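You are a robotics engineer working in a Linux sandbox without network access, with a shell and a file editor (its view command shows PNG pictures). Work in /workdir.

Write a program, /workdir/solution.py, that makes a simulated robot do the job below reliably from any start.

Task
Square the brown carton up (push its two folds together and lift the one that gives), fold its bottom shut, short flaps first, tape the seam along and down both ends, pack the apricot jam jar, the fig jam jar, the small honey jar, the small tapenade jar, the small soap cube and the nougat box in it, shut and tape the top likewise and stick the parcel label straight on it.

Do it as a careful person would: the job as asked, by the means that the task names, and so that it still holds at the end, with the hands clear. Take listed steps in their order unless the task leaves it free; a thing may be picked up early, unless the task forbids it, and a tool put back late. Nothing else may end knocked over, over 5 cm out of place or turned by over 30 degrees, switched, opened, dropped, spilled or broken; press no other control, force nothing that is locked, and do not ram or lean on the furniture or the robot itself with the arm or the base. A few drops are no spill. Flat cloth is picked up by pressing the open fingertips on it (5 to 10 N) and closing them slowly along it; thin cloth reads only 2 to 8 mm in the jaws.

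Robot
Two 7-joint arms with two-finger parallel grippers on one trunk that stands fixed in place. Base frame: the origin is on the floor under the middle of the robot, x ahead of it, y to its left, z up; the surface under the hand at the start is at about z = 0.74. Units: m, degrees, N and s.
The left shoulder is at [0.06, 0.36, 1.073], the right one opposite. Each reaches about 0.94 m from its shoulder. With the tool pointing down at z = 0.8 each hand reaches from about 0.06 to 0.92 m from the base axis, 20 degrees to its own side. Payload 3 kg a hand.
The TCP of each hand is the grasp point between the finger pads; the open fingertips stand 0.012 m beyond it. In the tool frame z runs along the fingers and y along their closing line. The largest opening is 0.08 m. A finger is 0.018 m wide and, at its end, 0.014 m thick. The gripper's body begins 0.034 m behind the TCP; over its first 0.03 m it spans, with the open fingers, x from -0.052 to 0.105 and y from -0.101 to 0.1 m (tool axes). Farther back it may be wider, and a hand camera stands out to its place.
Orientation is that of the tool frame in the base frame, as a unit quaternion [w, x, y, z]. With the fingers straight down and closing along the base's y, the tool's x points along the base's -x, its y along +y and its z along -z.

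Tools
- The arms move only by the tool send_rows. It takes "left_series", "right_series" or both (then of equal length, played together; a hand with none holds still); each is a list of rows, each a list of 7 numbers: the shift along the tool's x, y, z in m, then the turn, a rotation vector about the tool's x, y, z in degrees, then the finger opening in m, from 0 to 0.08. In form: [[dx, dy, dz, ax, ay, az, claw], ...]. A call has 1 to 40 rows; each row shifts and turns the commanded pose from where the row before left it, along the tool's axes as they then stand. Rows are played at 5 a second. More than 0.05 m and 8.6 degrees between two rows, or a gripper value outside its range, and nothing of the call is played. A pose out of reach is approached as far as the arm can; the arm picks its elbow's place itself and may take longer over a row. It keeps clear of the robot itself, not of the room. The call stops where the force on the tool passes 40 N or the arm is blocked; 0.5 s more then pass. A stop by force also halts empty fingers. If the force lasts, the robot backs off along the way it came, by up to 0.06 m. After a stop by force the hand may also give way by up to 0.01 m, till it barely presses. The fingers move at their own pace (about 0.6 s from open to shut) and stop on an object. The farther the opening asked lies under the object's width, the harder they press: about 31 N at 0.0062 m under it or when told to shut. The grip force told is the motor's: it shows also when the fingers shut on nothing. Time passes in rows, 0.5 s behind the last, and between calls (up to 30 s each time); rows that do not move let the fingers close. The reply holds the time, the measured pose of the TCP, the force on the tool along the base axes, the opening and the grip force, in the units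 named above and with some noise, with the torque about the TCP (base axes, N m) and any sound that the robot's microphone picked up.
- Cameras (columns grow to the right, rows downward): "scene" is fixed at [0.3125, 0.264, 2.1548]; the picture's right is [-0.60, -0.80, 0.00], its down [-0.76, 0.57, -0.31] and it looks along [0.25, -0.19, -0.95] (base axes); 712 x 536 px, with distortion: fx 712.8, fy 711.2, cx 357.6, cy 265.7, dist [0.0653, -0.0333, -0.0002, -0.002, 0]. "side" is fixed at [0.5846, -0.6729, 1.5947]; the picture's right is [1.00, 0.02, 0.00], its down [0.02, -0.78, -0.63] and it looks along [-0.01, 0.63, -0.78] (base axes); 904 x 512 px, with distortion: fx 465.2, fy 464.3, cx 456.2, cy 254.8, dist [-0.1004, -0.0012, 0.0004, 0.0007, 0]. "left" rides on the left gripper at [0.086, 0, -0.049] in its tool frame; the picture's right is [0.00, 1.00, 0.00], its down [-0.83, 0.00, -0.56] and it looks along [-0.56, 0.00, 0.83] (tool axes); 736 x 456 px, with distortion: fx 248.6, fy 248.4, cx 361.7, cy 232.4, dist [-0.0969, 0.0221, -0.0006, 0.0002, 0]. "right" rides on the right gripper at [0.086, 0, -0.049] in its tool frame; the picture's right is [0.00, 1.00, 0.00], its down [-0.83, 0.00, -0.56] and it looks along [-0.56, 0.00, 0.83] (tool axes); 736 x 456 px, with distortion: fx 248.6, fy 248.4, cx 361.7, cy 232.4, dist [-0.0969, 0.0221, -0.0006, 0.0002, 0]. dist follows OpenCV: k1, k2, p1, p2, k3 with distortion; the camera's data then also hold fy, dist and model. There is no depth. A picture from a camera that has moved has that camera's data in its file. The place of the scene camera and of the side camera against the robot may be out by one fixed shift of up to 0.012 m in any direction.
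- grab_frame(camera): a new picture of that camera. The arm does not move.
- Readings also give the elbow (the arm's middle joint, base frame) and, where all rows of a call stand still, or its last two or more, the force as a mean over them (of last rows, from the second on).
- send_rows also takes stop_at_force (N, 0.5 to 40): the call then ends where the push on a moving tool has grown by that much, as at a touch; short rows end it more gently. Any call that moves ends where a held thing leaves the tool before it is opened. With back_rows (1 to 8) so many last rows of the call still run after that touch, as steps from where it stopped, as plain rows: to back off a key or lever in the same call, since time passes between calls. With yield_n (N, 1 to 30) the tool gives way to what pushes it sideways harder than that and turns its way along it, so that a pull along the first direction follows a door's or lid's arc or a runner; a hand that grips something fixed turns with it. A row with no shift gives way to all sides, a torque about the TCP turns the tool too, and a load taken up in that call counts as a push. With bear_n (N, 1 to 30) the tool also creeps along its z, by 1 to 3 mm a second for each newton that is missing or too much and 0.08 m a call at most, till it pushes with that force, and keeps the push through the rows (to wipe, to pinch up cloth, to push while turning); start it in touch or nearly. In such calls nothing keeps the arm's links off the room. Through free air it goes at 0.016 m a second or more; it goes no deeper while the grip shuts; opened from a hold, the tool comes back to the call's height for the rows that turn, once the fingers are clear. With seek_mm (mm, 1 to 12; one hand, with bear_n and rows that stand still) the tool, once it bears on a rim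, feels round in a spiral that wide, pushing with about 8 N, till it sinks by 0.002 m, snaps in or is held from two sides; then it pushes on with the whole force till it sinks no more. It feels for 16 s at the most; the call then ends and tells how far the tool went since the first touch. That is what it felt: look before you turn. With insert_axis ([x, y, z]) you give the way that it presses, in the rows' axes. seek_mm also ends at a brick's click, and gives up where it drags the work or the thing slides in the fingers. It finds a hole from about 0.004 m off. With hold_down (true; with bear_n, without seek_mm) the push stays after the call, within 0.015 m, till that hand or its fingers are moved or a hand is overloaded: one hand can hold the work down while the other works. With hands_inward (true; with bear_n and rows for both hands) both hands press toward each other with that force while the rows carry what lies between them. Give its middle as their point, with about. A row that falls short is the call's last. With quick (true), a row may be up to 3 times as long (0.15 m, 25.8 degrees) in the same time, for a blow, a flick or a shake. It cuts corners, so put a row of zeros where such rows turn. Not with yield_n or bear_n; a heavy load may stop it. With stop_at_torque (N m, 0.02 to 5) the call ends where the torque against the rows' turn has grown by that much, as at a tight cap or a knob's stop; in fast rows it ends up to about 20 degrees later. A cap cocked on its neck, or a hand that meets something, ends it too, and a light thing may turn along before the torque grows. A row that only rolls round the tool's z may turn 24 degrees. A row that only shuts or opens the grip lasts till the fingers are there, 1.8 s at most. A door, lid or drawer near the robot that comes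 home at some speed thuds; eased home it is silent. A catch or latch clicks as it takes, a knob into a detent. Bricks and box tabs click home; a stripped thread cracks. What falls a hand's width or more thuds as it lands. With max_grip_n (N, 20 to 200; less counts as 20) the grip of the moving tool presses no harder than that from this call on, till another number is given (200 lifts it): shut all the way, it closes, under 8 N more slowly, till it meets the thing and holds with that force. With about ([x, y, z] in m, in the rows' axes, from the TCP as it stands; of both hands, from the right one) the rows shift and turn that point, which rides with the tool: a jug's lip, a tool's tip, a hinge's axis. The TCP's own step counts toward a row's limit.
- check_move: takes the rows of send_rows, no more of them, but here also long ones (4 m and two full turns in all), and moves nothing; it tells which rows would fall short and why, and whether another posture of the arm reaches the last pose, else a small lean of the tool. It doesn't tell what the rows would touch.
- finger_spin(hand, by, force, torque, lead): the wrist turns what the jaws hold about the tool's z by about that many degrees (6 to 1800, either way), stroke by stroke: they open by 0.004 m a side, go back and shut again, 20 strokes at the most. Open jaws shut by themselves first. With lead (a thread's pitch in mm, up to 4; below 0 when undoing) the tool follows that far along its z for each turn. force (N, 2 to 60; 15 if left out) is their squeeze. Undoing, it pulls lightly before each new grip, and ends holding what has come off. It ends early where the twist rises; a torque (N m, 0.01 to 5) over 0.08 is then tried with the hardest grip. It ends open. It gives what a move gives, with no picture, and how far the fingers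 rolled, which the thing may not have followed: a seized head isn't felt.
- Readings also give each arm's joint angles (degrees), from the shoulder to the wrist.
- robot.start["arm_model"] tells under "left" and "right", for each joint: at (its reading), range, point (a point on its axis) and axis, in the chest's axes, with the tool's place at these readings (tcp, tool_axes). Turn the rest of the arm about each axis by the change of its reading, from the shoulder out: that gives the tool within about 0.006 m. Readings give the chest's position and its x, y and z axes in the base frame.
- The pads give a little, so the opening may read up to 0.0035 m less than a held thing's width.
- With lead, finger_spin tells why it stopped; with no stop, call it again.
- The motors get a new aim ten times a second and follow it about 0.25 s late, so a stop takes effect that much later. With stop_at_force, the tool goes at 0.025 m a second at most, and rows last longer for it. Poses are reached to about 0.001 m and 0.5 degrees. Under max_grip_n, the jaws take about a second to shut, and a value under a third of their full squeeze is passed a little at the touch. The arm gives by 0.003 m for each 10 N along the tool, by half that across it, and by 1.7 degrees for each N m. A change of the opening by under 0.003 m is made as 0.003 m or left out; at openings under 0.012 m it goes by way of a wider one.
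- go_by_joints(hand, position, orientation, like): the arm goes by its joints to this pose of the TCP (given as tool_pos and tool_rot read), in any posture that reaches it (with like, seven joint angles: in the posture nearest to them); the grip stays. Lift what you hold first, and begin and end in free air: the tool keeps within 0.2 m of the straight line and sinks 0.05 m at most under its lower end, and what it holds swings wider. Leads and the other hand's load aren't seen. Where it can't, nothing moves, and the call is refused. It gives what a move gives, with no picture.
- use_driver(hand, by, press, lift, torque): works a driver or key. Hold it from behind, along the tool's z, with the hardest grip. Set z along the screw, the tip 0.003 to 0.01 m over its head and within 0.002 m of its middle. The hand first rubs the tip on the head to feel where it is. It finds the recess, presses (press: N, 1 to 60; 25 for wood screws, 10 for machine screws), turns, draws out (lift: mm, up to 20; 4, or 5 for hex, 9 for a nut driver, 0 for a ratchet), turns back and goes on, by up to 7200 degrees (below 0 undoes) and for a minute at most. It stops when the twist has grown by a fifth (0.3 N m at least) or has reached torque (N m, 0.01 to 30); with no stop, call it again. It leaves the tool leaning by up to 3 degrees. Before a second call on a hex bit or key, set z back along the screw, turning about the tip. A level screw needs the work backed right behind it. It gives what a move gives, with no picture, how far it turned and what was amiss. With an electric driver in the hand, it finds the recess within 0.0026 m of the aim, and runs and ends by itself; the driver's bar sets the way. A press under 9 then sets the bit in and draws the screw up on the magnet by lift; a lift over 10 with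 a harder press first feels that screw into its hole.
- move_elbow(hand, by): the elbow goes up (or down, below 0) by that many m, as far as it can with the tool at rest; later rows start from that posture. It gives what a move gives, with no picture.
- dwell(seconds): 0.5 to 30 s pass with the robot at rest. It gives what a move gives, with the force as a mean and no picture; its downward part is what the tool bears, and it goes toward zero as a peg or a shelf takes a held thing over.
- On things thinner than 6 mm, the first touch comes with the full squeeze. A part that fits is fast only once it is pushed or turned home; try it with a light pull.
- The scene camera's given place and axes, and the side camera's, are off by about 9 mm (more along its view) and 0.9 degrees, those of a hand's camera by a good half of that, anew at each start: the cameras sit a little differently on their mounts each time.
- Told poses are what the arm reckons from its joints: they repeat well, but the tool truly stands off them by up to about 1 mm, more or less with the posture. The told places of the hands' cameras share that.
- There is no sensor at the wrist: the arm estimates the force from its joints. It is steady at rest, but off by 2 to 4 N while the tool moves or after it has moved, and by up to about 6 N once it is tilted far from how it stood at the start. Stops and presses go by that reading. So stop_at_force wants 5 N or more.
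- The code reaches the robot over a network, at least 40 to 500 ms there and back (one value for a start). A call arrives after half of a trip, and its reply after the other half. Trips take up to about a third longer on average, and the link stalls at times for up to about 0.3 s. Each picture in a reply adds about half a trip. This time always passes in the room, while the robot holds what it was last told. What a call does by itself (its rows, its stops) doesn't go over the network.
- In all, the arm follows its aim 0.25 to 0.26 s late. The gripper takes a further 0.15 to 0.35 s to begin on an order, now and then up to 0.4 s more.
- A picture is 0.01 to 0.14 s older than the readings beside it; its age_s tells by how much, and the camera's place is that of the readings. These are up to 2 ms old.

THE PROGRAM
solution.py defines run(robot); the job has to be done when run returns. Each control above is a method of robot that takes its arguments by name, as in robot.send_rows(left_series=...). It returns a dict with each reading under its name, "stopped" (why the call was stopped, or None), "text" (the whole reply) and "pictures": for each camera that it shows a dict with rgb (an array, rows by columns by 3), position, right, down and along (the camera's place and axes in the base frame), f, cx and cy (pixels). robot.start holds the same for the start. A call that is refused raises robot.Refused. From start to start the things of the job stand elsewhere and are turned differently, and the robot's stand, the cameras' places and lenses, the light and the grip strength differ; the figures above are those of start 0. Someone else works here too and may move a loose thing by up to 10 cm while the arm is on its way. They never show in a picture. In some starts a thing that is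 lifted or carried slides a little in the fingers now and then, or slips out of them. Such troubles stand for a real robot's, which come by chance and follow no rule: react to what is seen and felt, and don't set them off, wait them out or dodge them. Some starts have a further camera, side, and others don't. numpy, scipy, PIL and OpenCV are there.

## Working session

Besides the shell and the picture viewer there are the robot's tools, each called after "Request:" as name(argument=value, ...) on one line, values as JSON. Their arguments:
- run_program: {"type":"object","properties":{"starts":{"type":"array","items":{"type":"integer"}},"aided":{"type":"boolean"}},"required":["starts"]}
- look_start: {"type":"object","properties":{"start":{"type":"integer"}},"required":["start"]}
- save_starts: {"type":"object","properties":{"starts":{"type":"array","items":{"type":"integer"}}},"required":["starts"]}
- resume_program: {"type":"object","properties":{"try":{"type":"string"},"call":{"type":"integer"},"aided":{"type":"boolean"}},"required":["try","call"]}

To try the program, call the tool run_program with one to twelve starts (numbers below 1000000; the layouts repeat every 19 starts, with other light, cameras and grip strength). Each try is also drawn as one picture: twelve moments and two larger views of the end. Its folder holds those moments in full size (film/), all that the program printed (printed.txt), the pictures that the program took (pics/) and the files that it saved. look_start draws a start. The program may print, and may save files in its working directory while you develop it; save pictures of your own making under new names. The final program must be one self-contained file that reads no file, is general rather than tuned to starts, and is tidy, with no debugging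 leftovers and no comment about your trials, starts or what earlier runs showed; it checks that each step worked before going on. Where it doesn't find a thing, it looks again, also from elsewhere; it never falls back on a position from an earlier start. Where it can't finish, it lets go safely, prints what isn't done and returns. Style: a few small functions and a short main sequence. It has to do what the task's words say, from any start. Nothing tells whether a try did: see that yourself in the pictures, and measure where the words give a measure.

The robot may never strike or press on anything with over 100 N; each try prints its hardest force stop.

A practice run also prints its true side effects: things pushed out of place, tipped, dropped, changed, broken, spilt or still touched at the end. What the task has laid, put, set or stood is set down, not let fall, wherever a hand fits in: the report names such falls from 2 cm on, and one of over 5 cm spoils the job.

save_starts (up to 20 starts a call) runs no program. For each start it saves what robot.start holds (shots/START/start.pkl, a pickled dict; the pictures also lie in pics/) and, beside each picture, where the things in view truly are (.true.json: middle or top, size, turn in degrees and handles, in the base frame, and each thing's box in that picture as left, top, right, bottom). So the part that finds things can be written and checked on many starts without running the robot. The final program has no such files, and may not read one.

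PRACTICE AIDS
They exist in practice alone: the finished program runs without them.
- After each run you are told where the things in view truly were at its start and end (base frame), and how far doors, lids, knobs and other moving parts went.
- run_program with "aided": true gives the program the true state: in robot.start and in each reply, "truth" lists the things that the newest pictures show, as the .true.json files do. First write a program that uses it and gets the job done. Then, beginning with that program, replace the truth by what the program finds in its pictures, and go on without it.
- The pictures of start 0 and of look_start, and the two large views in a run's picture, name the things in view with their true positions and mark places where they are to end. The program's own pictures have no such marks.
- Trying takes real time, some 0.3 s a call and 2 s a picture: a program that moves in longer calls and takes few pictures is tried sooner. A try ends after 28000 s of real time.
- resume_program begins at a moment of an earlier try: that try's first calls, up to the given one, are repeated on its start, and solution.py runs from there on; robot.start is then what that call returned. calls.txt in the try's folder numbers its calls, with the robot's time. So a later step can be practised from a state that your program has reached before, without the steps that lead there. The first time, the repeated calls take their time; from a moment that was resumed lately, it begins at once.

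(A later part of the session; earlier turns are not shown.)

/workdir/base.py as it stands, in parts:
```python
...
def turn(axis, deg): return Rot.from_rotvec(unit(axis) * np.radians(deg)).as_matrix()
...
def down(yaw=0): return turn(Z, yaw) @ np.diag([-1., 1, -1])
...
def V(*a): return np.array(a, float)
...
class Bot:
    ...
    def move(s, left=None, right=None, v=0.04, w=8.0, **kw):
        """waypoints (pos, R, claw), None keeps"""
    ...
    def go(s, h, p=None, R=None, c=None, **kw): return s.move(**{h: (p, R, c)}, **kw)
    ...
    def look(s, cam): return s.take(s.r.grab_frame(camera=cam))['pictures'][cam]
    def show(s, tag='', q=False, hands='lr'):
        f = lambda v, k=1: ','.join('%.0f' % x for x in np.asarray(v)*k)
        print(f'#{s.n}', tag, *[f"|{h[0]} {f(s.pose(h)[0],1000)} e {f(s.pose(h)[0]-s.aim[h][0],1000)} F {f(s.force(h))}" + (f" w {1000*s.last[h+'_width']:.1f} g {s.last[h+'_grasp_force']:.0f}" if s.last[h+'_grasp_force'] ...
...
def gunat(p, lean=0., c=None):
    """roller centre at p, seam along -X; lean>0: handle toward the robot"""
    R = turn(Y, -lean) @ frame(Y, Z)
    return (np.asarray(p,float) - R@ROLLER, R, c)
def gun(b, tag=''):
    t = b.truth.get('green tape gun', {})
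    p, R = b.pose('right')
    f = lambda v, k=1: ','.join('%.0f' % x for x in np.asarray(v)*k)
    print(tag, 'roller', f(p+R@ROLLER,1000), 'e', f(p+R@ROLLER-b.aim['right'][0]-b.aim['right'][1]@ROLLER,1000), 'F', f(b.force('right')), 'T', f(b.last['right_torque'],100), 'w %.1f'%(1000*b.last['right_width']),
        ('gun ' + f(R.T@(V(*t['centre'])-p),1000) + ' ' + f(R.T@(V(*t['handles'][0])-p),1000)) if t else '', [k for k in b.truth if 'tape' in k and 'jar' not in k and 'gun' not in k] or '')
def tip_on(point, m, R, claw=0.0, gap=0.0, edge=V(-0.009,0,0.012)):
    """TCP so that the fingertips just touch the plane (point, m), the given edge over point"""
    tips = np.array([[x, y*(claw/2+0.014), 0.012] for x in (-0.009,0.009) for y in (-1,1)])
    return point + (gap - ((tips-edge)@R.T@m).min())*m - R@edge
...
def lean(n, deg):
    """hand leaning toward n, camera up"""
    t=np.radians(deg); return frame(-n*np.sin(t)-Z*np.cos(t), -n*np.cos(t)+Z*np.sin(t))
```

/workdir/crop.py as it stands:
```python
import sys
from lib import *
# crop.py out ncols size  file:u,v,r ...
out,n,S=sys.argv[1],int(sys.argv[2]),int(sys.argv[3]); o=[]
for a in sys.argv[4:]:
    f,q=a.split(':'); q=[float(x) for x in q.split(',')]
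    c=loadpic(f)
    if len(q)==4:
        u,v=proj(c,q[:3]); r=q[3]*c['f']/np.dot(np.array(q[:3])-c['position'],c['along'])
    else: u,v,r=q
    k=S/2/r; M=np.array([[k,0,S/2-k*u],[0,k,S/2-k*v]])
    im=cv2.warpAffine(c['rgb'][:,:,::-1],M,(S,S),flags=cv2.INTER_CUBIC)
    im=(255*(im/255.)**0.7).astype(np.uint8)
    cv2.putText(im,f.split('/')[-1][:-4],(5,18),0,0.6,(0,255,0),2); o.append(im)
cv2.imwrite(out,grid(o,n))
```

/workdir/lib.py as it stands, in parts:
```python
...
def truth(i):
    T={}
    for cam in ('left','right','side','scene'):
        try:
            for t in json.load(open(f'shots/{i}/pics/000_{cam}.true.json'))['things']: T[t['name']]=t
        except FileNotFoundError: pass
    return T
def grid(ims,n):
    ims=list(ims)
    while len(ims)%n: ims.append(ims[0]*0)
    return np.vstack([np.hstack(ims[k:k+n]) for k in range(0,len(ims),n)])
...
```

```bash
cd /workdir; ./L; P=$(ls -d runs/* | tail -1)/pics; python crop.py v/a.png 3 450 $(ls $P/*side.png | tail -1):0.62,0.05,0.93,0.22 $(ls $P/*scene.png | tail -1):0.62,0.05,0.93,0.22 $(ls $P/*left.png | tail -1):368,228,250
```

```text
runs/021_start13 08:23:52
#115 out |l 585,80,1010 e -0,-0,-1 F -0,0,-3 |r 538,13,940 e -1,1,0 F 2,-1,7 | th 88 BB:62 FB:-2 LB:87 RB:89 [.577, .125, .858] 178.0 90
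#118 60 |l 574,98,941 e -0,-2,1 F 0,2,4 |r 538,13,940 e -1,1,-0 F 2,-1,3 | th 88 BB:63 FB:59 LB:88 RB:89 [.577, .125, .858] 178.0 90
#119 96 |l 574,96,919 e 0,-1,4 F -1,2,10 |r 538,16,919 e -0,2,4 F 1,0,14 | th 88 BB:90 FB:90 LB:90 RB:90 [.577, .121, .858] 178.0 90
#120 rest |l 574,134,980 e -0,-1,-1 F 1,-0,-5 |r 538,-23,979 e -1,1,-2 F 0,-1,-1 | th 90 BB:45 FB:44 LB:86 RB:86 [.574, .124, .858] 178.0 90
#122 free |l 505,176,1054 e 1,0,-1 F 0,0,-2 |r 573,-215,998 e -0,1,-2 F 0,1,0 | th 90 BB:45 FB:44 LB:86 RB:86 [.574, .124, .858] 178.0 90
 [.574, .124, .858] 
inside [.572, .052, .9] 
front bottom flap [.574, .099, .931] [.574, .124, .905] 44.2
right bottom flap [.506, .054, .904] [.47, .055, .902] 86.5
back bottom flap [.57, .006, .931] [.569, -.019, .905] 44.7
right wall [.47, .055, .858] [.474, .125, .858] 89.7
left bottom flap [.638, .05, .904] [.673, .049, .902] 86.5
back wall [.569, -.019, .858] [.469, -.015, .858] 90.3
#129 gun |l 504,175,1054 e 0,-0,-1 F 1,0,-0 |r 766,-99,1126 e -0,1,-3 F 0,0,-4 w 21.9 g 45 | th 90 BB:45 FB:44 LB:86 RB:86 [.574, .124, .858] 178.0 90
[.572 .052 .9065]
#131 |l 504,51,941 e 0,-1,-0 F 1,2,6 |r 766,-99,1127 e -0,1,-3 F 0,-0,-3 w 21.9 g 45 | th 90 BB:63 FB:66 LB:88 RB:88 [.574, .124, .858] 178.0 90
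#132 held |l 504,50,921 e 1,-2,9 F -3,1,30 |r 765,-99,1127 e -1,1,-2 F 0,-0,-4 w 21.9 g 45 | th 90 BB:90 FB:90 LB:90 RB:90 [.574, .123, .858] 178.0 90
 roller 700,51,854 e -0,-1,-2 F 2,-0,-2 T -21,14,60 w 21.9 gun -48,17,-3 46,0,-2 
0.014 roller 688,52,854 e -1,0,-3 F 2,0,-3 T -21,19,50 w 21.9 gun -47,17,-2 46,0,-2 
0.01 roller 687,53,854 e 2,1,-2 F 3,1,-3 T -17,-33,27 w 21.9 gun -48,18,-3 46,-0,-3 
0.007 roller 686,52,853 e 4,0,-4 F 5,-1,-3 T -12,-67,34 w 21.9 gun -48,18,-3 45,-0,-2 
#137 |l 504,50,921 e 1,-2,9 F -1,0,31 |r 749,52,1033 e 1,0,-2 F 5,-1,-3 w 21.9 g 45 | th 90 BB:90 FB:90 LB:90 RB:90 [.574, .123, .858] 178.0 90
NOTE ['heard: rip']
-.04 roller 686,52,863 e 4,-0,-3 F 5,-1,-3 T -27,-65,27 w 21.9 gun -48,18,-3 45,-0,-2 
NOTE ['heard: rip']
-.02 roller 686,52,883 e 4,-0,-4 F 6,0,-5 T -21,-71,25 w 21.9 gun -48,18,-2 46,-0,-2 
NOTE ['heard: rip']
0 roller 686,52,903 e 4,-0,-3 F 5,-1,-4 T -5,-59,29 w 21.9 gun -48,18,-3 45,-0,-2 
NOTE ['heard: rip']
 roller 679,53,915 e 4,1,0 F 6,-1,3 T 0,-39,26 w 21.9 gun -47,17,-2 46,-0,-2 
0.02 roller 667,53,918 e 12,1,3 F 15,-1,11 T -13,-136,49 w 22.8 gun -47,20,-2 46,-3,-3 
0.05 roller 640,54,920 e 15,2,5 F 14,-1,17 T -6,-162,44 w 25.8 gun -42,27,-3 47,-10,-2 
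0.09 roller 604,53,916 e 19,1,2 F 12,0,11 T 17,-223,26 w 30.6 gun -33,32,-2 46,-19,-2 
NOTE ['heard: rip']
0.12 roller 564,55,923 e 9,3,8 F 4,-0,20 T -24,-105,42 w 33.9 gun -32,36,-3 43,-23,-3 
#145 |l 504,50,921 e 0,-2,9 F 0,0,29 |r 622,54,1105 e 1,2,11 F 4,-0,20 w 33.9 g 45 | th 90 BB:90 FB:90 LB:90 RB:90 [.574, .123, .858] 178.0 90
```

View /workdir/v/a.png

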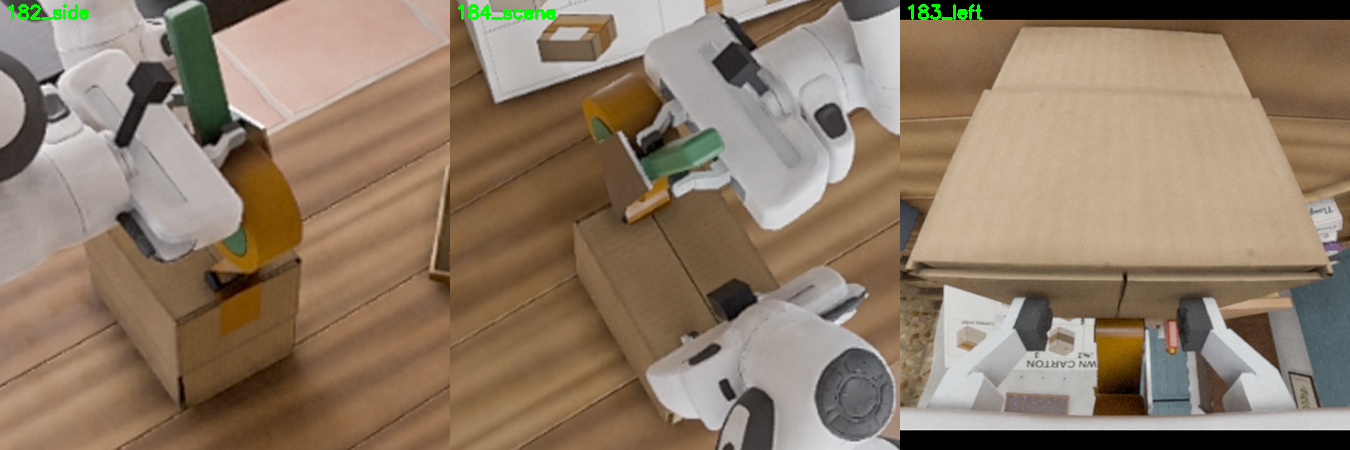

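```bash
cd /workdir; grep -n "^13[78] " runs/021*/calls.txt; cat > e.py <<'EOF'
CALL0=137
def main(robot):
    b = Bot(robot); b.claw={'left':0.06,'right':0.0}
    c=V(0.572,0.052,0.9065)
    far=c[0]+0.103; near=c[0]-0.103; y=c[1]; top=c[2]
    Rl=turn(Y,-30)@down(0)
    b.aim['left']=(tip_on(c+V(-0.07,0,-0.009),Z,Rl,0.06,edge=V(0.009,0,0.012)),Rl)
    b.aim['right']=gunat(V(far+0.007,y,top-0.05),-10)[:2]
    G=lambda x,z,l: gunat(V(x,y,top+z+0.003),l)
    b.move(right=[G(far+0.008,-0.005,-10),()],v=0.008); gun(b)
    b.move(right=[G(far+0.013*np.cos(a),0.013*np.sin(a),-10) for a in np.radians([30,60,90])]+[G(far-0.008,0.010,-10),()],v=0.004); gun(b)
    for x in (0.04,0.08,0.12):
        b.move(right=[G(far-x,0.009,0),()],v=0.008); gun(b,x)
    b.go('left', b.aim['left'][0]+V(-0.01,0,0.03),v=0.005); b.look('left'); b.show('left off')
    R=lean(Y,60); H=lambda z:(tip_on(c+V(0,0.05,z),Z,R,0.08),R,0.08)
    b.move(left=[(c+V(-0.10,0.12,0.06),),(c+V(-0.03,0.13,0.06),R),H(0.01)]); b.move(left=[H(-0.006),()],v=0.004); b.show('left on')
    for x,l in ((0.15,20),(0.18,40),(0.2,55)):
        b.move(right=[G(far-x,0.009,l),()],v=0.008,w=4); gun(b,x)
    b.look('left')
    b.move(right=[G(near-0.013*np.sin(a),0.013*np.cos(a),60) for a in np.radians([30,60,90])]+[G(near-0.009,-0.008,60),()],v=0.004); gun(b)
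    for z in (-0.03,-0.05):
        b.move(right=[G(near-0.008,z,60),()],v=0.008); gun(b,z)
    b.show(); b.look('scene')
    for l in (50,42,36,30,24):
        b.move(right=[G(near-0.012-0.028*np.sin(np.radians(max(0,42-l))),-0.05,l),()],v=0.008,w=3); gun(b,l)
    b.move(right=[G(near-0.03,-0.06,24),()],v=0.004); gun(b)
    b.move(right=[G(near-0.06,-0.06,24),()],v=0.004); gun(b)
    b.show(); b.look('side'); b.look('left'); b.look('scene')
EOF
cat base.py e.py > solution.py
```

```text
137:137 209.6 s send_rows
138:138 210.8 s send_rows
```

Request:
resume_program(try="021_start13", call=137, aided=true)

```text
start 13: the program ran to its end; ended at 258 s after 27 calls; force stops 0; side effects: pc carton front bottom is still touched; pc gun is still touched; picture: runs/022_start13/film.png
truly, at the start (base frame, m): brown carton middle [0.579, 0.154, 0.741], turned -90.0 degrees; apricot jam jar middle [0.694, 0.478, 0.774], turned -47.0 degrees; brown carton inside top [0.537, 0.154, 0.813], turned -90.0 degrees; fig jam jar middle [0.75, 0.419, 0.774], turned -47.0 degrees; small honey jar middle [0.756, 0.537, 0.774], turned -47.0 degrees; small tapenade jar middle [0.812, 0.477, 0.774], turned -47.0 degrees; small soap cube middle [0.632, 0.42, 0.767], turned -47.0 degrees; nougat box middle [0.688, 0.36, 0.765], turned -47.0 degrees; parcel label middle [0.64, -0.364, 0.815], turned -76.0 degrees; brown carton back top flap middle [0.663, 0.015, 0.75], turned to 0.0 degrees (shut 90.0, open 0.0); brown carton back wall middle [0.58, 0.014, 0.75], turned to 178.0 degrees (shut 90.0, open 0.0); goods tray middle [0.722, 0.449, 0.748], turned -47.0 degrees; green tape gun middle [0.619, -0.202, 0.769], turned -2.0 degrees; brown carton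 back bottom flap middle [0.497, 0.013, 0.75], turned to 0.0 degrees (shut 90.0, open 0.0); brown carton front top flap middle [0.662, 0.155, 0.741], turned to 0.0 degrees (shut 90.0, open 0.0); brown carton left bottom flap middle [0.499, 0.183, 0.747], turned to 0.0 degrees (shut 90.0, open 0.0)
truly, at the end (base frame, m): brown carton middle [0.574, 0.126, 0.858], turned 179.0 degrees; apricot jam jar middle [0.694, 0.478, 0.774], turned -47.0 degrees; brown carton inside top [0.572, 0.054, 0.9], turned 179.0 degrees; fig jam jar middle [0.75, 0.419, 0.774], turned -47.0 degrees; small honey jar middle [0.756, 0.537, 0.774], turned -47.0 degrees; small tapenade jar middle [0.812, 0.477, 0.774], turned -47.0 degrees; small soap cube middle [0.632, 0.42, 0.767], turned -47.0 degrees; nougat box middle [0.688, 0.36, 0.765], turned -47.0 degrees; parcel label middle [0.64, -0.364, 0.815], turned -76.0 degrees; brown carton front bottom flap middle [0.573, 0.09, 0.905], turned to 90.3 degrees (shut 90.0, open 0.0); green tape gun middle [0.399, 0.05, 0.997], turned -1.0 degrees; brown carton left bottom flap middle [0.638, 0.052, 0.902], turned to 90.0 degrees (shut 90.0, open 0.0); brown carton right bottom flap middle [0.506, 0.056, 0.902], turned to 90.0 degrees (shut 90.0, open 0.0); brown carton back bottom flap middle [0.571, 0.018, 0.905], turned to 90.2 degrees (shut 90.0, open 0.0); brown carton left wall middle [0.674, 0.051, 0.858], turned to 89.8 degrees (shut 90.0, open 0.0); brown carton right wall middle [0.47, 0.057, 0.858], turned to 89.8 degrees (shut 90.0, open 0.0)
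truly, parts that move: brown carton back top flap turns from 90 (shut) to 0 (open) degrees: 0 at the start, 0 to 1.2 on the way, 1.2 at the end; brown carton back wall turns from 90 (shut) to 0 (open) degrees: 178 at the start, 90.2 to 178 on the way, 90.3 at the end; brown carton back bottom flap turns from 90 (shut) to 0 (open) degrees: 0 at the start, 0 to 90.3 on the way, 90.2 at the end; brown carton front top flap turns from 90 (shut) to 0 (open) degrees: 0 at the start, -0.5 to 0.3 on the way, 0.3 at the end; brown carton left bottom flap turns from 90 (shut) to 0 (open) degrees: 0 at the start, 0 to 91.4 on the way, 90 at the end; brown carton right bottom flap turns from 90 (shut) to 0 (open) degrees: 90.5 at the start, 86.5 to 91.8 on the way, 90 at the end; brown carton front bottom flap turns from 90 (shut) to 0 (open) degrees: -1.5 at the start, -1.5 to 90.4 on the way, 90.3 at the end; brown carton left wall turns from 90 (shut) to 0 (open) degrees: 88.4 at the start, 88.3 to 89.8 on the way, 89.8 at the end
```

```bash
cd /workdir; ./L; P=$(ls -d runs/* | tail -1)/pics; python crop.py v/a.png 3 400 $(ls $P/*side.png | tail -1):0.55,0.05,0.93,0.22 $(for f in $(ls $P/*scene.png | tail -2); do echo $f:0.52,0.05,0.9,0.2; done) $(for f in $(ls $P/*left.png | tail -3); do echo $f:368,228,330; done)
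```

```text
runs/022_start13 08:29:11
NOTE ['heard: rip']
 roller 686,52,901 e 3,0,-3 F 5,-1,-5 T -20,-54,29 w 21.9 gun -48,17,-2 45,-0,-2 
NOTE ['heard: rip']
 roller 664,53,920 e -3,1,1 F 2,0,3 T -9,43,41 w 21.9 gun -48,17,-3 45,-1,-3 
NOTE ['heard: rip, rip']
0.04 roller 633,53,920 e -2,1,1 F 1,-1,6 T -5,31,35 w 21.9 gun -48,17,-3 46,-0,-2 
NOTE ['heard: rip']
0.08 roller 592,53,920 e -3,1,1 F 3,-1,6 T -10,23,45 w 21.9 gun -48,17,-3 46,-0,-2 
NOTE ['heard: rip']
0.12 roller 553,54,920 e -2,2,1 F 2,0,6 T -9,38,39 w 21.9 gun -48,17,-2 46,-1,-2 
#144 left off |l 494,52,941 e 0,0,-1 F 1,-0,-1 |r 589,54,1107 e 0,2,1 F 2,0,6 w 21.9 g 45 | th 90 BB:90 FB:90 LB:90 RB:90 [.574, .124, .858] 178.0 90
#146 left on |l 574,107,920 e 2,-1,6 F 0,1,16 |r 589,53,1107 e 0,1,1 F 2,0,6 w 21.9 g 46 | th 90 BB:90 FB:90 LB:90 RB:90 [.574, .124, .858] 178.0 90
NOTE ['heard: rip']
0.15 roller 526,53,919 e 1,1,1 F 2,1,4 T 18,-22,52 w 21.9 gun -48,17,-2 45,-0,-2 
NOTE ['heard: rip, rip']
0.18 roller 495,53,919 e 0,1,0 F 2,-2,0 T 5,-16,49 w 21.9 gun -48,17,-3 45,-0,-2 
NOTE ['heard: rip']
0.2 roller 475,52,918 e -0,0,-0 F 1,-1,-0 T -10,3,50 w 21.9 gun -47,17,-3 46,0,-2 
NOTE ['heard: rip']
 roller 455,54,897 e -5,2,-4 F -3,1,-2 T -43,96,66 w 21.9 gun -48,17,-2 46,0,-2 
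NOTE ['heard: rip']
-.03 roller 455,54,875 e -6,2,-4 F -5,-2,-1 T -28,101,37 w 21.9 gun -48,17,-2 45,0,-2 
NOTE ['heard: rip']
-.05 roller 455,54,854 e -6,2,-5 F -4,0,-5 T -2,96,52 w 21.9 gun -48,17,-3 46,1,-2 
#153 |l 574,107,920 e 2,-1,6 F 0,1,15 |r 313,54,982 e -2,2,-1 F -4,0,-5 w 21.9 g 45 | th 90 BB:90 FB:90 LB:90 RB:90 [.574, .126, .858] 179.0 90
50 roller 456,53,858 e -1,1,-1 F 2,1,-3 T -25,46,49 w 21.9 gun -47,17,-3 46,-0,-2 
NOTE ['heard: snap']
42 roller 455,53,858 e -2,1,-2 F -1,1,-5 T -5,57,35 w 21.9 gun -48,16,-3 46,-0,-3 
36 roller 453,53,858 e -2,1,-1 F 1,-1,-5 T -9,65,40 w 21.9 gun -48,17,-3 46,0,-2 
30 roller 450,53,858 e -1,1,-1 F 1,-1,-4 T -32,50,48 w 21.9 gun -48,17,-3 46,0,-2 
24 roller 447,53,859 e -2,1,-0 F -4,0,2 T -63,66,10 w 21.9 gun -48,17,-2 46,1,-2 
 roller 439,53,849 e -0,1,-0 F -2,-0,-1 T -4,46,33 w 21.9 gun -48,17,-2 45,0,-3 
 roller 409,53,848 e 0,1,-1 F 1,-1,-5 T -6,26,43 w 21.9 gun -48,17,-3 46,-0,-2 
#161 |l 574,107,920 e 2,-1,6 F 2,2,16 |r 364,53,1034 e 0,1,-1 F 1,-1,-5 w 21.9 g 45 | th 90 BB:90 FB:90 LB:90 RB:90 [.574, .126, .858] 179.0 90
```

View /workdir/v/a.png

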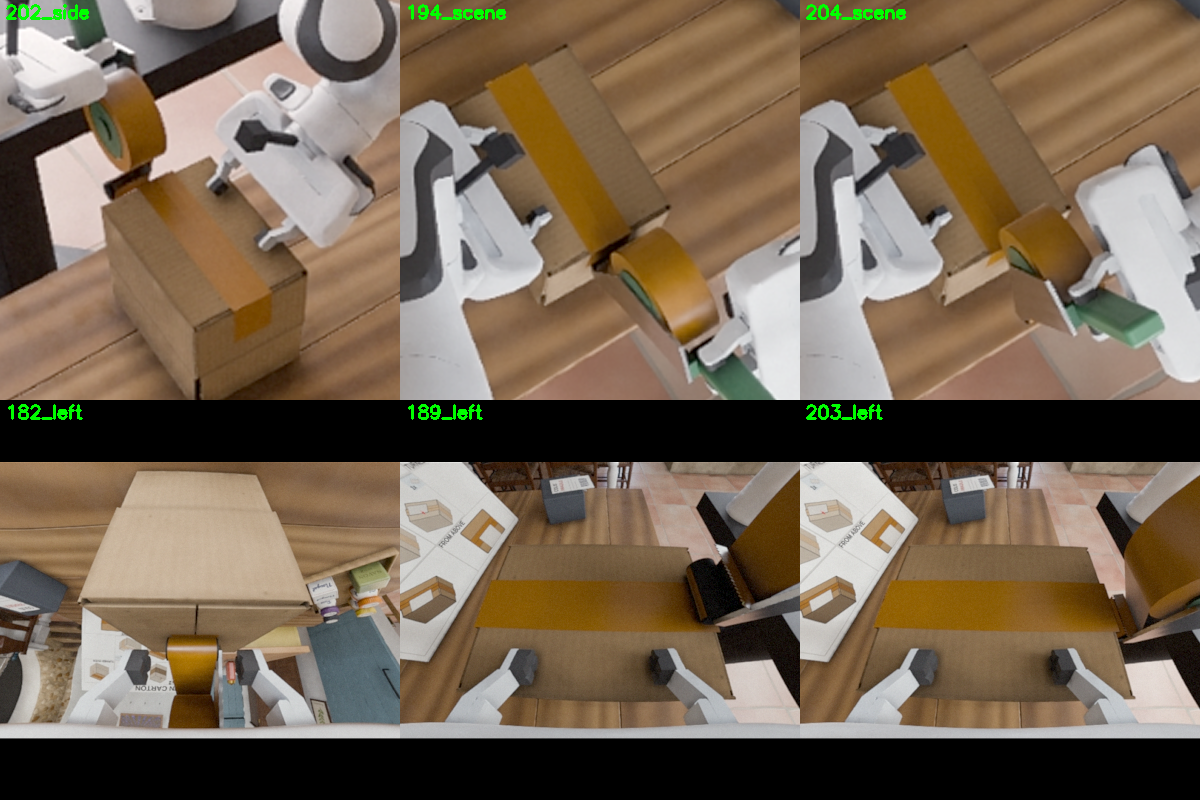

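```bash
cd /workdir; cat > t2.py <<'EOF'
from lib import *
S=260
def px(p): return (int((0.7-p[1])*S), int((0.95-p[0])*S))
def rect(im,c,yaw,sx,sy,col):
    u=np.array([np.cos(np.radians(yaw)),np.sin(np.radians(yaw))]); v=np.array([-u[1],u[0]])
    cv2.polylines(im,[np.array([px(np.array(c[:2])+a*u*sx/2+b*v*sy/2) for a,b in((1,1),(1,-1),(-1,-1),(-1,1))])],True,col,1)
ims=[]
for i in range(19):
    T=truth(i); im=np.full((int(0.65*S),int(1.35*S),3),255,np.uint8)
    cv2.line(im,px((0,0)),px((1,0)),(200,200,200)); cv2.line(im,px((0.57,1)),px((0.57,-1)),(200,200,200))
    s=str(i)
    if 'brown carton' in T:
        c=T['brown carton']; y=c['yaw']; u=np.array([np.cos(np.radians(y)),np.sin(np.radians(y))]); m=np.array(c['centre'][:2])+0.07*u
        rect(im,m,y,0.34,0.235,(0,80,160)); s+=' %.2f %.2f %d'%(*m,y)
    for k,t in T.items():
        if 'size' in t and 'centre' in t and 'carton' not in k: rect(im,t['centre'],t['yaw'],*t['size'][:2],(0,140,0) if 'gun' in k else (0,0,0))
        if 'leaflet' in k: rect(im,t['centre'],t['yaw'],*t['size'][:2],(200,0,0))
    cv2.putText(im,s,(3,160),0,0.45,(0,0,255),1); cv2.rectangle(im,(0,0),im.shape[1::-1],(0,0,0)); ims.append(im)
cv2.imwrite('v/a.png',grid(ims,4))
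EOF
python t2.py; python crop.py v/b.png 2 500 runs/014_start13/pics/000_left.png:368,228,228 runs/013_start13/pics/038_left.png:130,200,130
```

```text
Traceback (most recent call last):
  File "/workdir/crop.py", line 7, in <module>
    c=loadpic(f)
  File "/workdir/lib.py", line 20, in loadpic
    c=json.load(open(p.replace('.png','.json'))); c['rgb']=cv2.imread(p)[:,:,::-1].copy(); return c
                ~~~~^^^^^^^^^^^^^^^^^^^^^^^^^^^
FileNotFoundError: [Errno 2] No such file or directory: 'runs/014_start13/pics/000_left.json'
```

View /workdir/v/a.png

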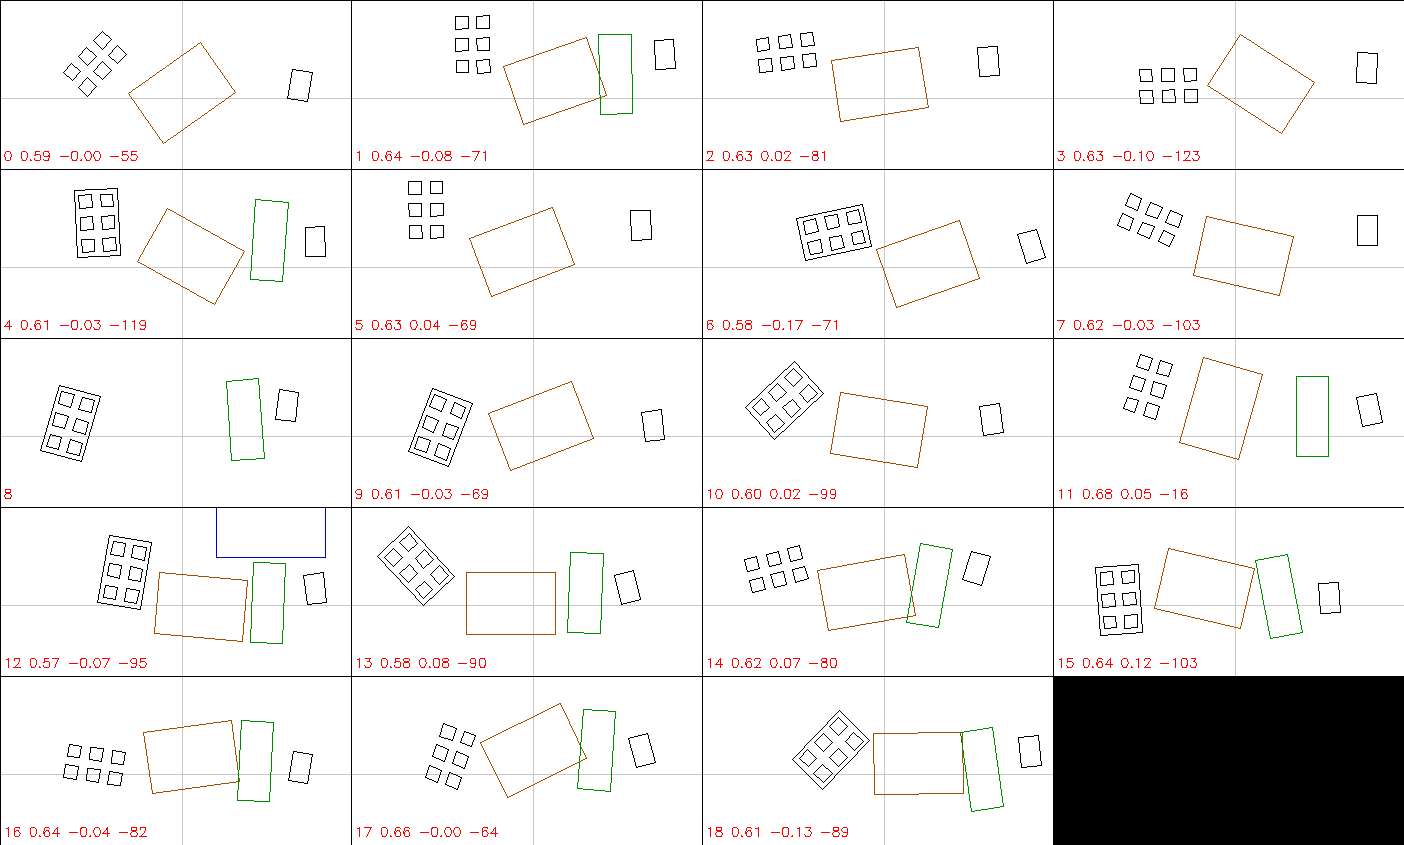

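```bash
cd /workdir; mkdir -p src; cat > src/a_core.py <<'EOF'
"""Erect a carton, tape its bottom, pack six goods, tape its top and label it."""
from collections import namedtuple

import cv2
import numpy as np
from scipy.optimize import least_squares
from scipy.spatial.transform import Rotation

X, Y, Z = np.eye(3)
HANDS = ('left', 'right')
TABLE = 0.74


class Failed(Exception):
    """A step did not work and cannot be put right."""


# ---------------------------------------------------------------- geometry

def vec(*values):
    return np.array(values, float)


def unit(v):
    return np.asarray(v, float) / np.linalg.norm(v)


def sin(degrees):
    return np.sin(np.radians(degrees))


def cos(degrees):
    return np.cos(np.radians(degrees))


def turn(axis, degrees):
    return Rotation.from_rotvec(unit(axis) * np.radians(degrees)).as_matrix()


def frame(z, x):
    return np.column_stack([x, np.cross(z, x), z])


def down(yaw=0.0):
    """Fingers straight down; at yaw 0 the camera is on the robot's side."""
    return turn(Z, yaw) @ frame(-Z, -X)


def lean(side, degrees, camera=1):
    """Hand leaning toward `side`, its camera on the upper (1) or lower (-1) side."""
    return frame(-side * sin(degrees) - Z * cos(degrees),
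                 camera * (Z * sin(degrees) - side * cos(degrees)))


def touch(point, normal, rot, claw, gap=0.0):
    """Hand pose whose fingertips stand `gap` off the plane through `point`."""
    reach = abs(rot[:, 0] @ normal) * 0.009 + abs(rot[:, 1] @ normal) * (claw / 2 + 0.014)
    return point + (gap + reach) * normal - 0.012 * rot[:, 2], rot, claw


# ---------------------------------------------------------------- motion

class Arms:
    """Moves both hands through waypoints (position, rotation, opening); None keeps a value."""

    def __init__(self, robot):
        self.robot, self.reading = robot, robot.start
        self.aim = {h: self.pose(h) for h in HANDS}
        self.claw = {h: min(0.08, max(0.0, self.width(h))) for h in HANDS}
        self.heard = ''

    def pose(self, hand):
        w, x, y, z = self.reading[hand + '_tool_rot']
        return vec(*self.reading[hand + '_tool_pos']), Rotation.from_quat([x, y, z, w]).as_matrix()

    def width(self, hand):
        return self.reading[hand + '_width']

    def rows(self, paths, step, twist):
        rows = {h: [] for h in paths}
        for k in range(max(map(len, paths.values()))):
            legs, count = {}, 1
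            for hand, path in paths.items():
                old = (*self.aim[hand], self.claw[hand])
                asked = (*(path[k] if k < len(path) else ()), None, None, None)
                pos, rot, claw = (o if a is None else a for o, a in zip(old, asked))
                spin = Rotation.from_matrix(old[1].T @ rot).as_rotvec()
                legs[hand] = old[1], pos - old[0], spin, claw
                size = max(np.linalg.norm(pos - old[0]) / step, np.degrees(np.linalg.norm(spin)) / twist)
                count = max(count, int(np.ceil(size - 1e-6)))
                self.aim[hand], self.claw[hand] = (pos, rot), claw
            for hand, (rot, shift, spin, claw) in legs.items():
                for i in range(count):
                    axes = rot @ Rotation.from_rotvec(spin * i / count).as_matrix()
                    rows[hand].append(np.r_[axes.T @ shift / count, np.degrees(spin) / count, claw].tolist())
        return rows

    def move(self, paths, step=0.04, twist=8.0, **options):
        """Plays the paths; returns True where a stop that was asked for ended them."""
        paths = {h: p if isinstance(p, list) else [p] for h, p in paths.items()}
        rows = self.rows(paths, step, twist)
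        for first in range(0, len(rows[next(iter(rows))]), 40):
            series = {h + '_series': r[first:first + 40] for h, r in rows.items()}
            self.reading = self.robot.send_rows(**series, **options)
            text, stopped = self.reading['text'], self.reading['stopped']
            self.heard += ' '.join(line for line in text.splitlines() if line.startswith('heard'))
            if stopped or 'out of reach' in text:
                self.aim.update({h: self.pose(h) for h in paths})
                if stopped and 'stop_at_force' in options:
                    return True
                raise Failed(stopped or 'a pose was out of reach')
        return False

    def go(self, hand, pos=None, rot=None, claw=None, **options):
        return self.move({hand: (pos, rot, claw)}, **options)

    def shift(self, hand, by, **options):
        return self.go(hand, self.aim[hand][0] + by, **options)

    def grip(self, hand, claw):
        self.move({hand: [(None, None, claw), (), (), ()]})
        return self.width(hand)

    def lag(self, hand):
        """How far the hand is held back from its aim: about 0.45 mm for each newton."""
        return self.pose(hand)[0] - self.aim[hand][0]

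    def look(self, camera):
        return self.robot.grab_frame(camera=camera)['pictures'][camera]
EOF
cat > src/c_box.py <<'EOF'


# ---------------------------------------------------------------- the standing carton

FLAP = 0.07
HALF_LONG, HALF_WIDE = 0.1015, 0.0715      # centre to the middle of a wall
ON_FLAPS, ON_BOTTOM = 0.1665, 0.098        # height of the shut upper face


class Box(namedtuple('Box', 'x y yaw height')):
    """The carton standing on the table; `along` is the direction of its seam."""

    @property
    def along(self):
        return turn(Z, self.yaw) @ X

    @property
    def across(self):
        return turn(Z, self.yaw) @ Y

    def at(self, along=0.0, across=0.0, up=0.0):
        return vec(self.x, self.y, TABLE + self.height + up) + along * self.along + across * self.across

    def hinge(self, side):
        if abs(side @ self.along) > 0.5:
            return self.at(up=-0.0045) + HALF_LONG * side
        return self.at(up=-0.0015) + HALF_WIDE * side


def on_flap(box, side, angle, rot, claw, face=1, gap=0.0, radius=None):
    """Pose that touches a flap's outer (1) or inner (-1) face. Angle 0 is upright, 90 shut."""
    radius = radius or np.interp(angle, (30, 70), (0.054, 0.041))
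    tilt = np.degrees(np.arctan2(rot[:, 2] @ side, -rot[2, 2]))
    edge = box.hinge(side) + FLAP * (Z * cos(angle) - side * sin(angle))
    angle = max(angle, tilt) if face > 0 else min(angle, tilt)      # else its edge meets the finger's side
    outward, normal = Z * cos(angle) - side * sin(angle), face * (side * cos(angle) + Z * sin(angle))
    return touch(edge - (FLAP - radius) * outward, normal, rot, claw, gap + 0.0015)


def arc(first, last, step=15.0):
    return np.linspace(first, last, int(np.ceil(abs(last - first) / step)) + 1)


def raised(pose, by):
    return (pose[0] + by * Z, *pose[1:])


def spread_flaps(arms, box, sides, rots):
    """Bends two opposite flaps outward till they stay there."""
    def pose(hand, angle, gap=0.0):
        return on_flap(box, sides[hand], angle, rots[hand], 0.04, -1, gap, 0.05)
    arms.move({h: raised(pose(h, 0, 0.012), 0.06) for h in HANDS})
    arms.move({h: [pose(h, 0, 0.012)] + [pose(h, a) for a in arc(0, -SPREAD)] for h in HANDS}, 0.012)
    dbg('spread')
    arms.move({h: [pose(h, a) for a in arc(-SPREAD, -60)] + [raised(pose(h, -60), 0.08)] for h in HANDS}, 0.02)
    dbg('let go')


def turn_over(arms, box, place):
    """Takes the carton between both hands and sets it on its taped bottom at `place`."""
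    grasp = 0.105
    sides = {'left': box.across, 'right': -box.across}

    def poses(centre, tilt, camera, gap, roll=0.0, yaw=0.0):
        rot = turn(Z, yaw) @ turn(box.across, roll)
        return {h: touch(centre + rot @ s * 0.073, rot @ s, rot @ lean(s, tilt, camera), 0.08, gap)
                for h, s in sides.items()}

    def follow(steps, **options):
        arms.move({h: [s[h] for s in steps] for h in HANDS}, **options)

    start, end = vec(box.x, box.y, TABLE + grasp), vec(*place, TABLE + ON_FLAPS - grasp)
    high, yaw = vec(*place, 0.95), -box.yaw
    follow([poses(start + 0.16 * Z, 0, -1, 0.06), poses(start + 0.08 * Z, 45, -1, 0.03),
            poses(start, 45, -1, 0.015)])
    follow([poses(start, 45, -1, -0.004)], step=0.004)
    dbg('squeezed')
    follow([poses(start + 0.05 * Z, 45, -1, -0.004)] + [poses(high, t, -1, -0.004) for t in (60, 75, 90)], step=0.015, twist=5)
    dbg('level')
    follow([poses(high, 90, -1, -0.004, ROLL * r) for r in arc(0, 180, 30)], twist=7.5)
    dbg('rolled')
    follow([poses(high, t, 1, -0.004, yaw=yaw) for t in (75, 58)] + [poses(end + 0.02 * Z, 58, 1, -0.004, yaw=yaw)], step=0.02, twist=5)
    follow([poses(end - 0.002 * Z, 58, 1, -0.004, yaw=yaw)], step=0.005)
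    dbg('down')
    follow([poses(end, 58, 1, 0.02, yaw=yaw)], step=0.008)
    follow([poses(end + 0.15 * Z, 58, 1, 0.04, yaw=yaw)])
SPREAD=130
ROLL=1
EOF
cat > src/y_dev.py <<'EOF'


# ================= development harness
import builtins
def print(*a, **k):
    with open('log.txt', 'a') as f: builtins.print(*a, file=f)
np.set_printoptions(precision=4, suppress=True, linewidth=200)
V = vec
class Spy:
    def __init__(s, robot): s.r = robot; s.n = CALL0; s.start = robot.start; s.Refused = robot.Refused; s.truth = {}; s.all = {}; s.take(robot.start)
    def take(s, rep):
        if rep.get('truth'): s.truth = {t['name']: t for t in rep['truth']}; s.all.update(s.truth)
        notes = [l for l in rep.get('text','').split('\n') if ': [' not in l and '_width' not in l and '_grasp' not in l and not l.startswith(('clock','stop')) and l not in ('heard: rip','heard: rip, rip')]
        if notes and 'left_tool_pos' in rep and s.n > CALL0: print('  NOTE', s.n, notes)
        if rep.get('stopped'): print('  STOP', s.n, rep['stopped'][:70])
        return rep
    def __getattr__(s, k):
        def call(**kw):
            s.n += 1; return s.take(getattr(s.r, k)(**kw))
        return call
def f0(v, k=1): return ','.join('%.0f' % x for x in np.asarray(v)*k)
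def state():
    T = A.robot.truth; c = T.get('brown carton', {}); i = T.get('brown carton inside', {})
    a = {''.join(w[0] for w in k.split()[2:4]).upper(): t['now'] for k, t in T.items() if 'now' in t}
    w = [180-v if k=='BW' else v for k,v in a.items() if k[1]=='W']
    return ('th %.0f ' % w[0] if w else '') + ' '.join('%s:%.0f' % kv for kv in sorted(a.items()) if kv[0][1]!='W' and abs(kv[1])>1.5) + (f" in {f0(i['top'],1000)} y{i['yaw']:.0f}" if i else '') + (f" t{c['tilt']}" if c else '')
def dbg(tag='', q=False, hands='lr'):
    r = A.reading
    print(f'#{A.robot.n}', tag, *[f"|{h[0]} {f0(A.pose(h)[0],1000)} e {f0(A.lag(h),1000)} F {f0(r[h+'_force'])}" + (f" w {1000*r[h+'_width']:.1f}" if r[h+'_grasp_force']>3 else '') + (f" q {f0(r[h+'_joint angles'])}" if q else '') for h in HANDS if h[0] in hands], '|', state())
def dump(word='carton'):
    for k,t in A.robot.truth.items():
        if word in k: print('  ', k.replace('brown carton',''), t.get('centre',t.get('top')), t.get('pivot',''), t.get('now',''), t.get('yaw',''), t.get('tilt',''))
def true_box(height, base=0):
    A.look('scene'); t = A.robot.truth.get('brown carton inside')
    if not t: A.look('side'); t = A.robot.all['brown carton inside']
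    return Box(t['top'][0], t['top'][1], (t['yaw']-base+90)%180-90+base, height)
def run(robot):
    global A
    A = Arms(Spy(robot))
    try: experiment(A)
    except Failed as e:
        print('FAILED', e); dbg('abort', 1); A.look('side'); A.look('scene')
CALL0 = 0
EOF
cat > B <<'EOF'
#!/bin/bash
cat src/*.py e.py > solution.py; python -m pyflakes solution.py 2>/dev/null | grep -v "unused\|redefin" ; python -m py_compile solution.py
EOF
chmod +x B
cat > e.py <<'EOF'
CALL0=161
def experiment(a):
    a.claw['right']=0.0
    a.move({'left':(V(0.55,0.2,1.02),), 'right':(V(0.36,0.0,1.12),)})
    a.move({'left':(V(0.5,0.25,1.05),down(0)), 'right':(V(0.5,-0.2,1.1),lean(-Y,90))})
    p=V(0.573,-0.216,0.769)
    a.go('right', p+0.25*Z, down(-2)); a.go('right', p+0.03*Z); a.go('right', p, step=0.006); a.grip('right',0.05); a.go('right',p+0.25*Z); dump('gun')
    box=true_box(ON_FLAPS); print(box)
    turn_over(a, box, (0.57,0.05)); a.look('side')
    box=true_box(ON_BOTTOM); print(box); dump()
    a.move({'left':(V(0.55,0.2,1.0),down(0)), 'right':(V(0.55,-0.1,1.0),down(0))})
    S={'left':box.across,'right':-box.across}
    spread_flaps(a, box, S, {h:lean(S[h],0,-1) for h in S}); a.look('side')
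    box=true_box(ON_BOTTOM); print(box)
    a.move({'left':(V(0.44,0.2,1.0),down(0)), 'right':(V(0.70,-0.1,1.0),down(0))})
    S={'left':-box.along,'right':box.along}
    spread_flaps(a, box, S, {'left':lean(S['left'],12,-1),'right':lean(S['right'],12,1)}); a.look('side')
    box=true_box(ON_BOTTOM); dbg('end',1)
EOF
./B
```

```text
(no output)
```

Request:
resume_program(try="022_start13", call=161, aided=true)

```text
start 13: the program ran to its end; ended at 293 s after 15 calls; force stops 1, the hardest at 40 N; side effects: none; picture: runs/023_start13/film.png
truly, at the start (base frame, m): brown carton middle [0.579, 0.154, 0.741], turned -90.0 degrees; apricot jam jar middle [0.694, 0.478, 0.774], turned -47.0 degrees; brown carton inside top [0.537, 0.154, 0.813], turned -90.0 degrees; fig jam jar middle [0.75, 0.419, 0.774], turned -47.0 degrees; small honey jar middle [0.756, 0.537, 0.774], turned -47.0 degrees; small tapenade jar middle [0.812, 0.477, 0.774], turned -47.0 degrees; small soap cube middle [0.632, 0.42, 0.767], turned -47.0 degrees; nougat box middle [0.688, 0.36, 0.765], turned -47.0 degrees; parcel label middle [0.64, -0.364, 0.815], turned -76.0 degrees; brown carton back top flap middle [0.663, 0.015, 0.75], turned to 0.0 degrees (shut 90.0, open 0.0); brown carton back wall middle [0.58, 0.014, 0.75], turned to 178.0 degrees (shut 90.0, open 0.0); goods tray middle [0.722, 0.449, 0.748], turned -47.0 degrees; green tape gun middle [0.619, -0.202, 0.769], turned -2.0 degrees; brown carton back bottom flap middle [0.497, 0.013, 0.75], turned to 0.0 degrees (shut 90.0, open 0.0); brown carton front top flap middle [0.662, 0.155, 0.741], turned to 0.0 degrees (shut 90.0, open 0.0); brown carton left bottom flap middle [0.499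, 0.183, 0.747], turned to 0.0 degrees (shut 90.0, open 0.0)
truly, at the end (base frame, m): brown carton middle [0.491, 0.124, 0.858], turned 175.0 degrees; apricot jam jar middle [0.694, 0.478, 0.774], turned -47.0 degrees; brown carton inside top [0.485, 0.052, 0.9], turned 175.0 degrees; fig jam jar middle [0.75, 0.419, 0.774], turned -47.0 degrees; small honey jar middle [0.756, 0.537, 0.774], turned -47.0 degrees; small tapenade jar middle [0.812, 0.477, 0.774], turned -47.0 degrees; small soap cube middle [0.632, 0.42, 0.767], turned -47.0 degrees; nougat box middle [0.688, 0.36, 0.765], turned -47.0 degrees; parcel label middle [0.64, -0.364, 0.815], turned -76.0 degrees; brown carton left bottom flap middle [0.55, 0.046, 0.902], turned to 90.0 degrees (shut 90.0, open 0.0); brown carton front bottom flap middle [0.488, 0.088, 0.905], turned to 90.3 degrees (shut 90.0, open 0.0); brown carton left wall middle [0.586, 0.043, 0.858], turned to 89.8 degrees (shut 90.0, open 0.0); brown carton back bottom flap middle [0.481, 0.016, 0.905], turned to 90.2 degrees (shut 90.0, open 0.0); brown carton back wall middle [0.478, -0.019, 0.858], turned to 90.2 degrees (shut 90.0, open 0.0); brown carton front top flap middle [0.491, 0.123, 0.775], turned to 0.2 degrees (shut 90.0, open 0.0); brown carton left top flap middle [0.586, 0.043, 0.778], turned to -0.0 degrees (shut 90.0, open 0.0)
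truly, parts that move: brown carton back top flap turns from 90 (shut) to 0 (open) degrees: 0 at the start, -0.2 to 0 on the way, -0.2 at the end; brown carton back wall turns from 90 (shut) to 0 (open) degrees: 178 at the start, 90.2 to 178 on the way, 90.2 at the end; brown carton back bottom flap turns from 90 (shut) to 0 (open) degrees: 0 at the start, 0 to 90.3 on the way, 90.2 at the end; brown carton front top flap turns from 90 (shut) to 0 (open) degrees: 0 at the start, 0 to 2 on the way, 0.2 at the end; brown carton left bottom flap turns from 90 (shut) to 0 (open) degrees: 0 at the start, 0 to 90 on the way, 90 at the end; brown carton right bottom flap turns from 90 (shut) to 0 (open) degrees: 90 at the start, 90 to 90 on the way, 90 at the end; brown carton right wall turns from 90 (shut) to 0 (open) degrees: 89.8 at the start, 89.7 to 89.8 on the way, 89.8 at the end; brown carton front bottom flap turns from 90 (shut) to 0 (open) degrees: 90.3 at the start, 90.3 to 90.4 on the way, 90.3 at the end
```

```bash
cd /workdir; ./L; P=$(ls -d runs/* | tail -1)/pics; python crop.py v/a.png 3 400 $(for f in $(ls $P/*side.png | tail -3); do echo $f:0.57,0.05,0.86,0.25; done)
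```

```text
runs/023_start13 08:41:40
 green tape gun [.621, -.2, .769] -2.0 0
Box(x=0.572, y=0.054, yaw=-1.0, height=0.1665)
#171 squeezed |l 572,142,846 e -1,4,-8 F -0,10,-2 |r 571,-33,853 e 0,-3,-0 F 0,-8,0 | th 90 BB:90 FB:90 LB:90 RB:90 in 573,55,900 y179 t90
#172 level |l 570,131,943 e -1,0,-7 F 0,1,-4 |r 568,-31,949 e -0,0,-1 F 2,-2,1 | th 90 BB:90 FB:90 LB:90 RB:90 in 572,50,900 y179 t90
#173 rolled |l 570,131,943 e -1,-0,-7 F -0,2,-4 |r 567,-31,949 e -1,0,-1 F 1,-1,0 | th 90 BB:90 FB:90 LB:90 RB:90 in 484,47,900 y176 t90
 STOP 174 stopped in row 12 (right hand): the force on the tool passed its limit
FAILED stopped in row 12 (right hand): the force on the tool passed its limit at 40 N (the readings are from after the stop); the commanded pose is now the measured one
#174 abort |l 569,134,910 e 0,0,0 F 1,2,-2 q -15,20,27,129,73,50,43 |r 569,-32,918 e 0,0,0 F 2,-2,-0 q -19,28,46,124,72,36,48 | th 90 BB:90 FB:90 LB:90 in 485,52,900 y175 t90
```

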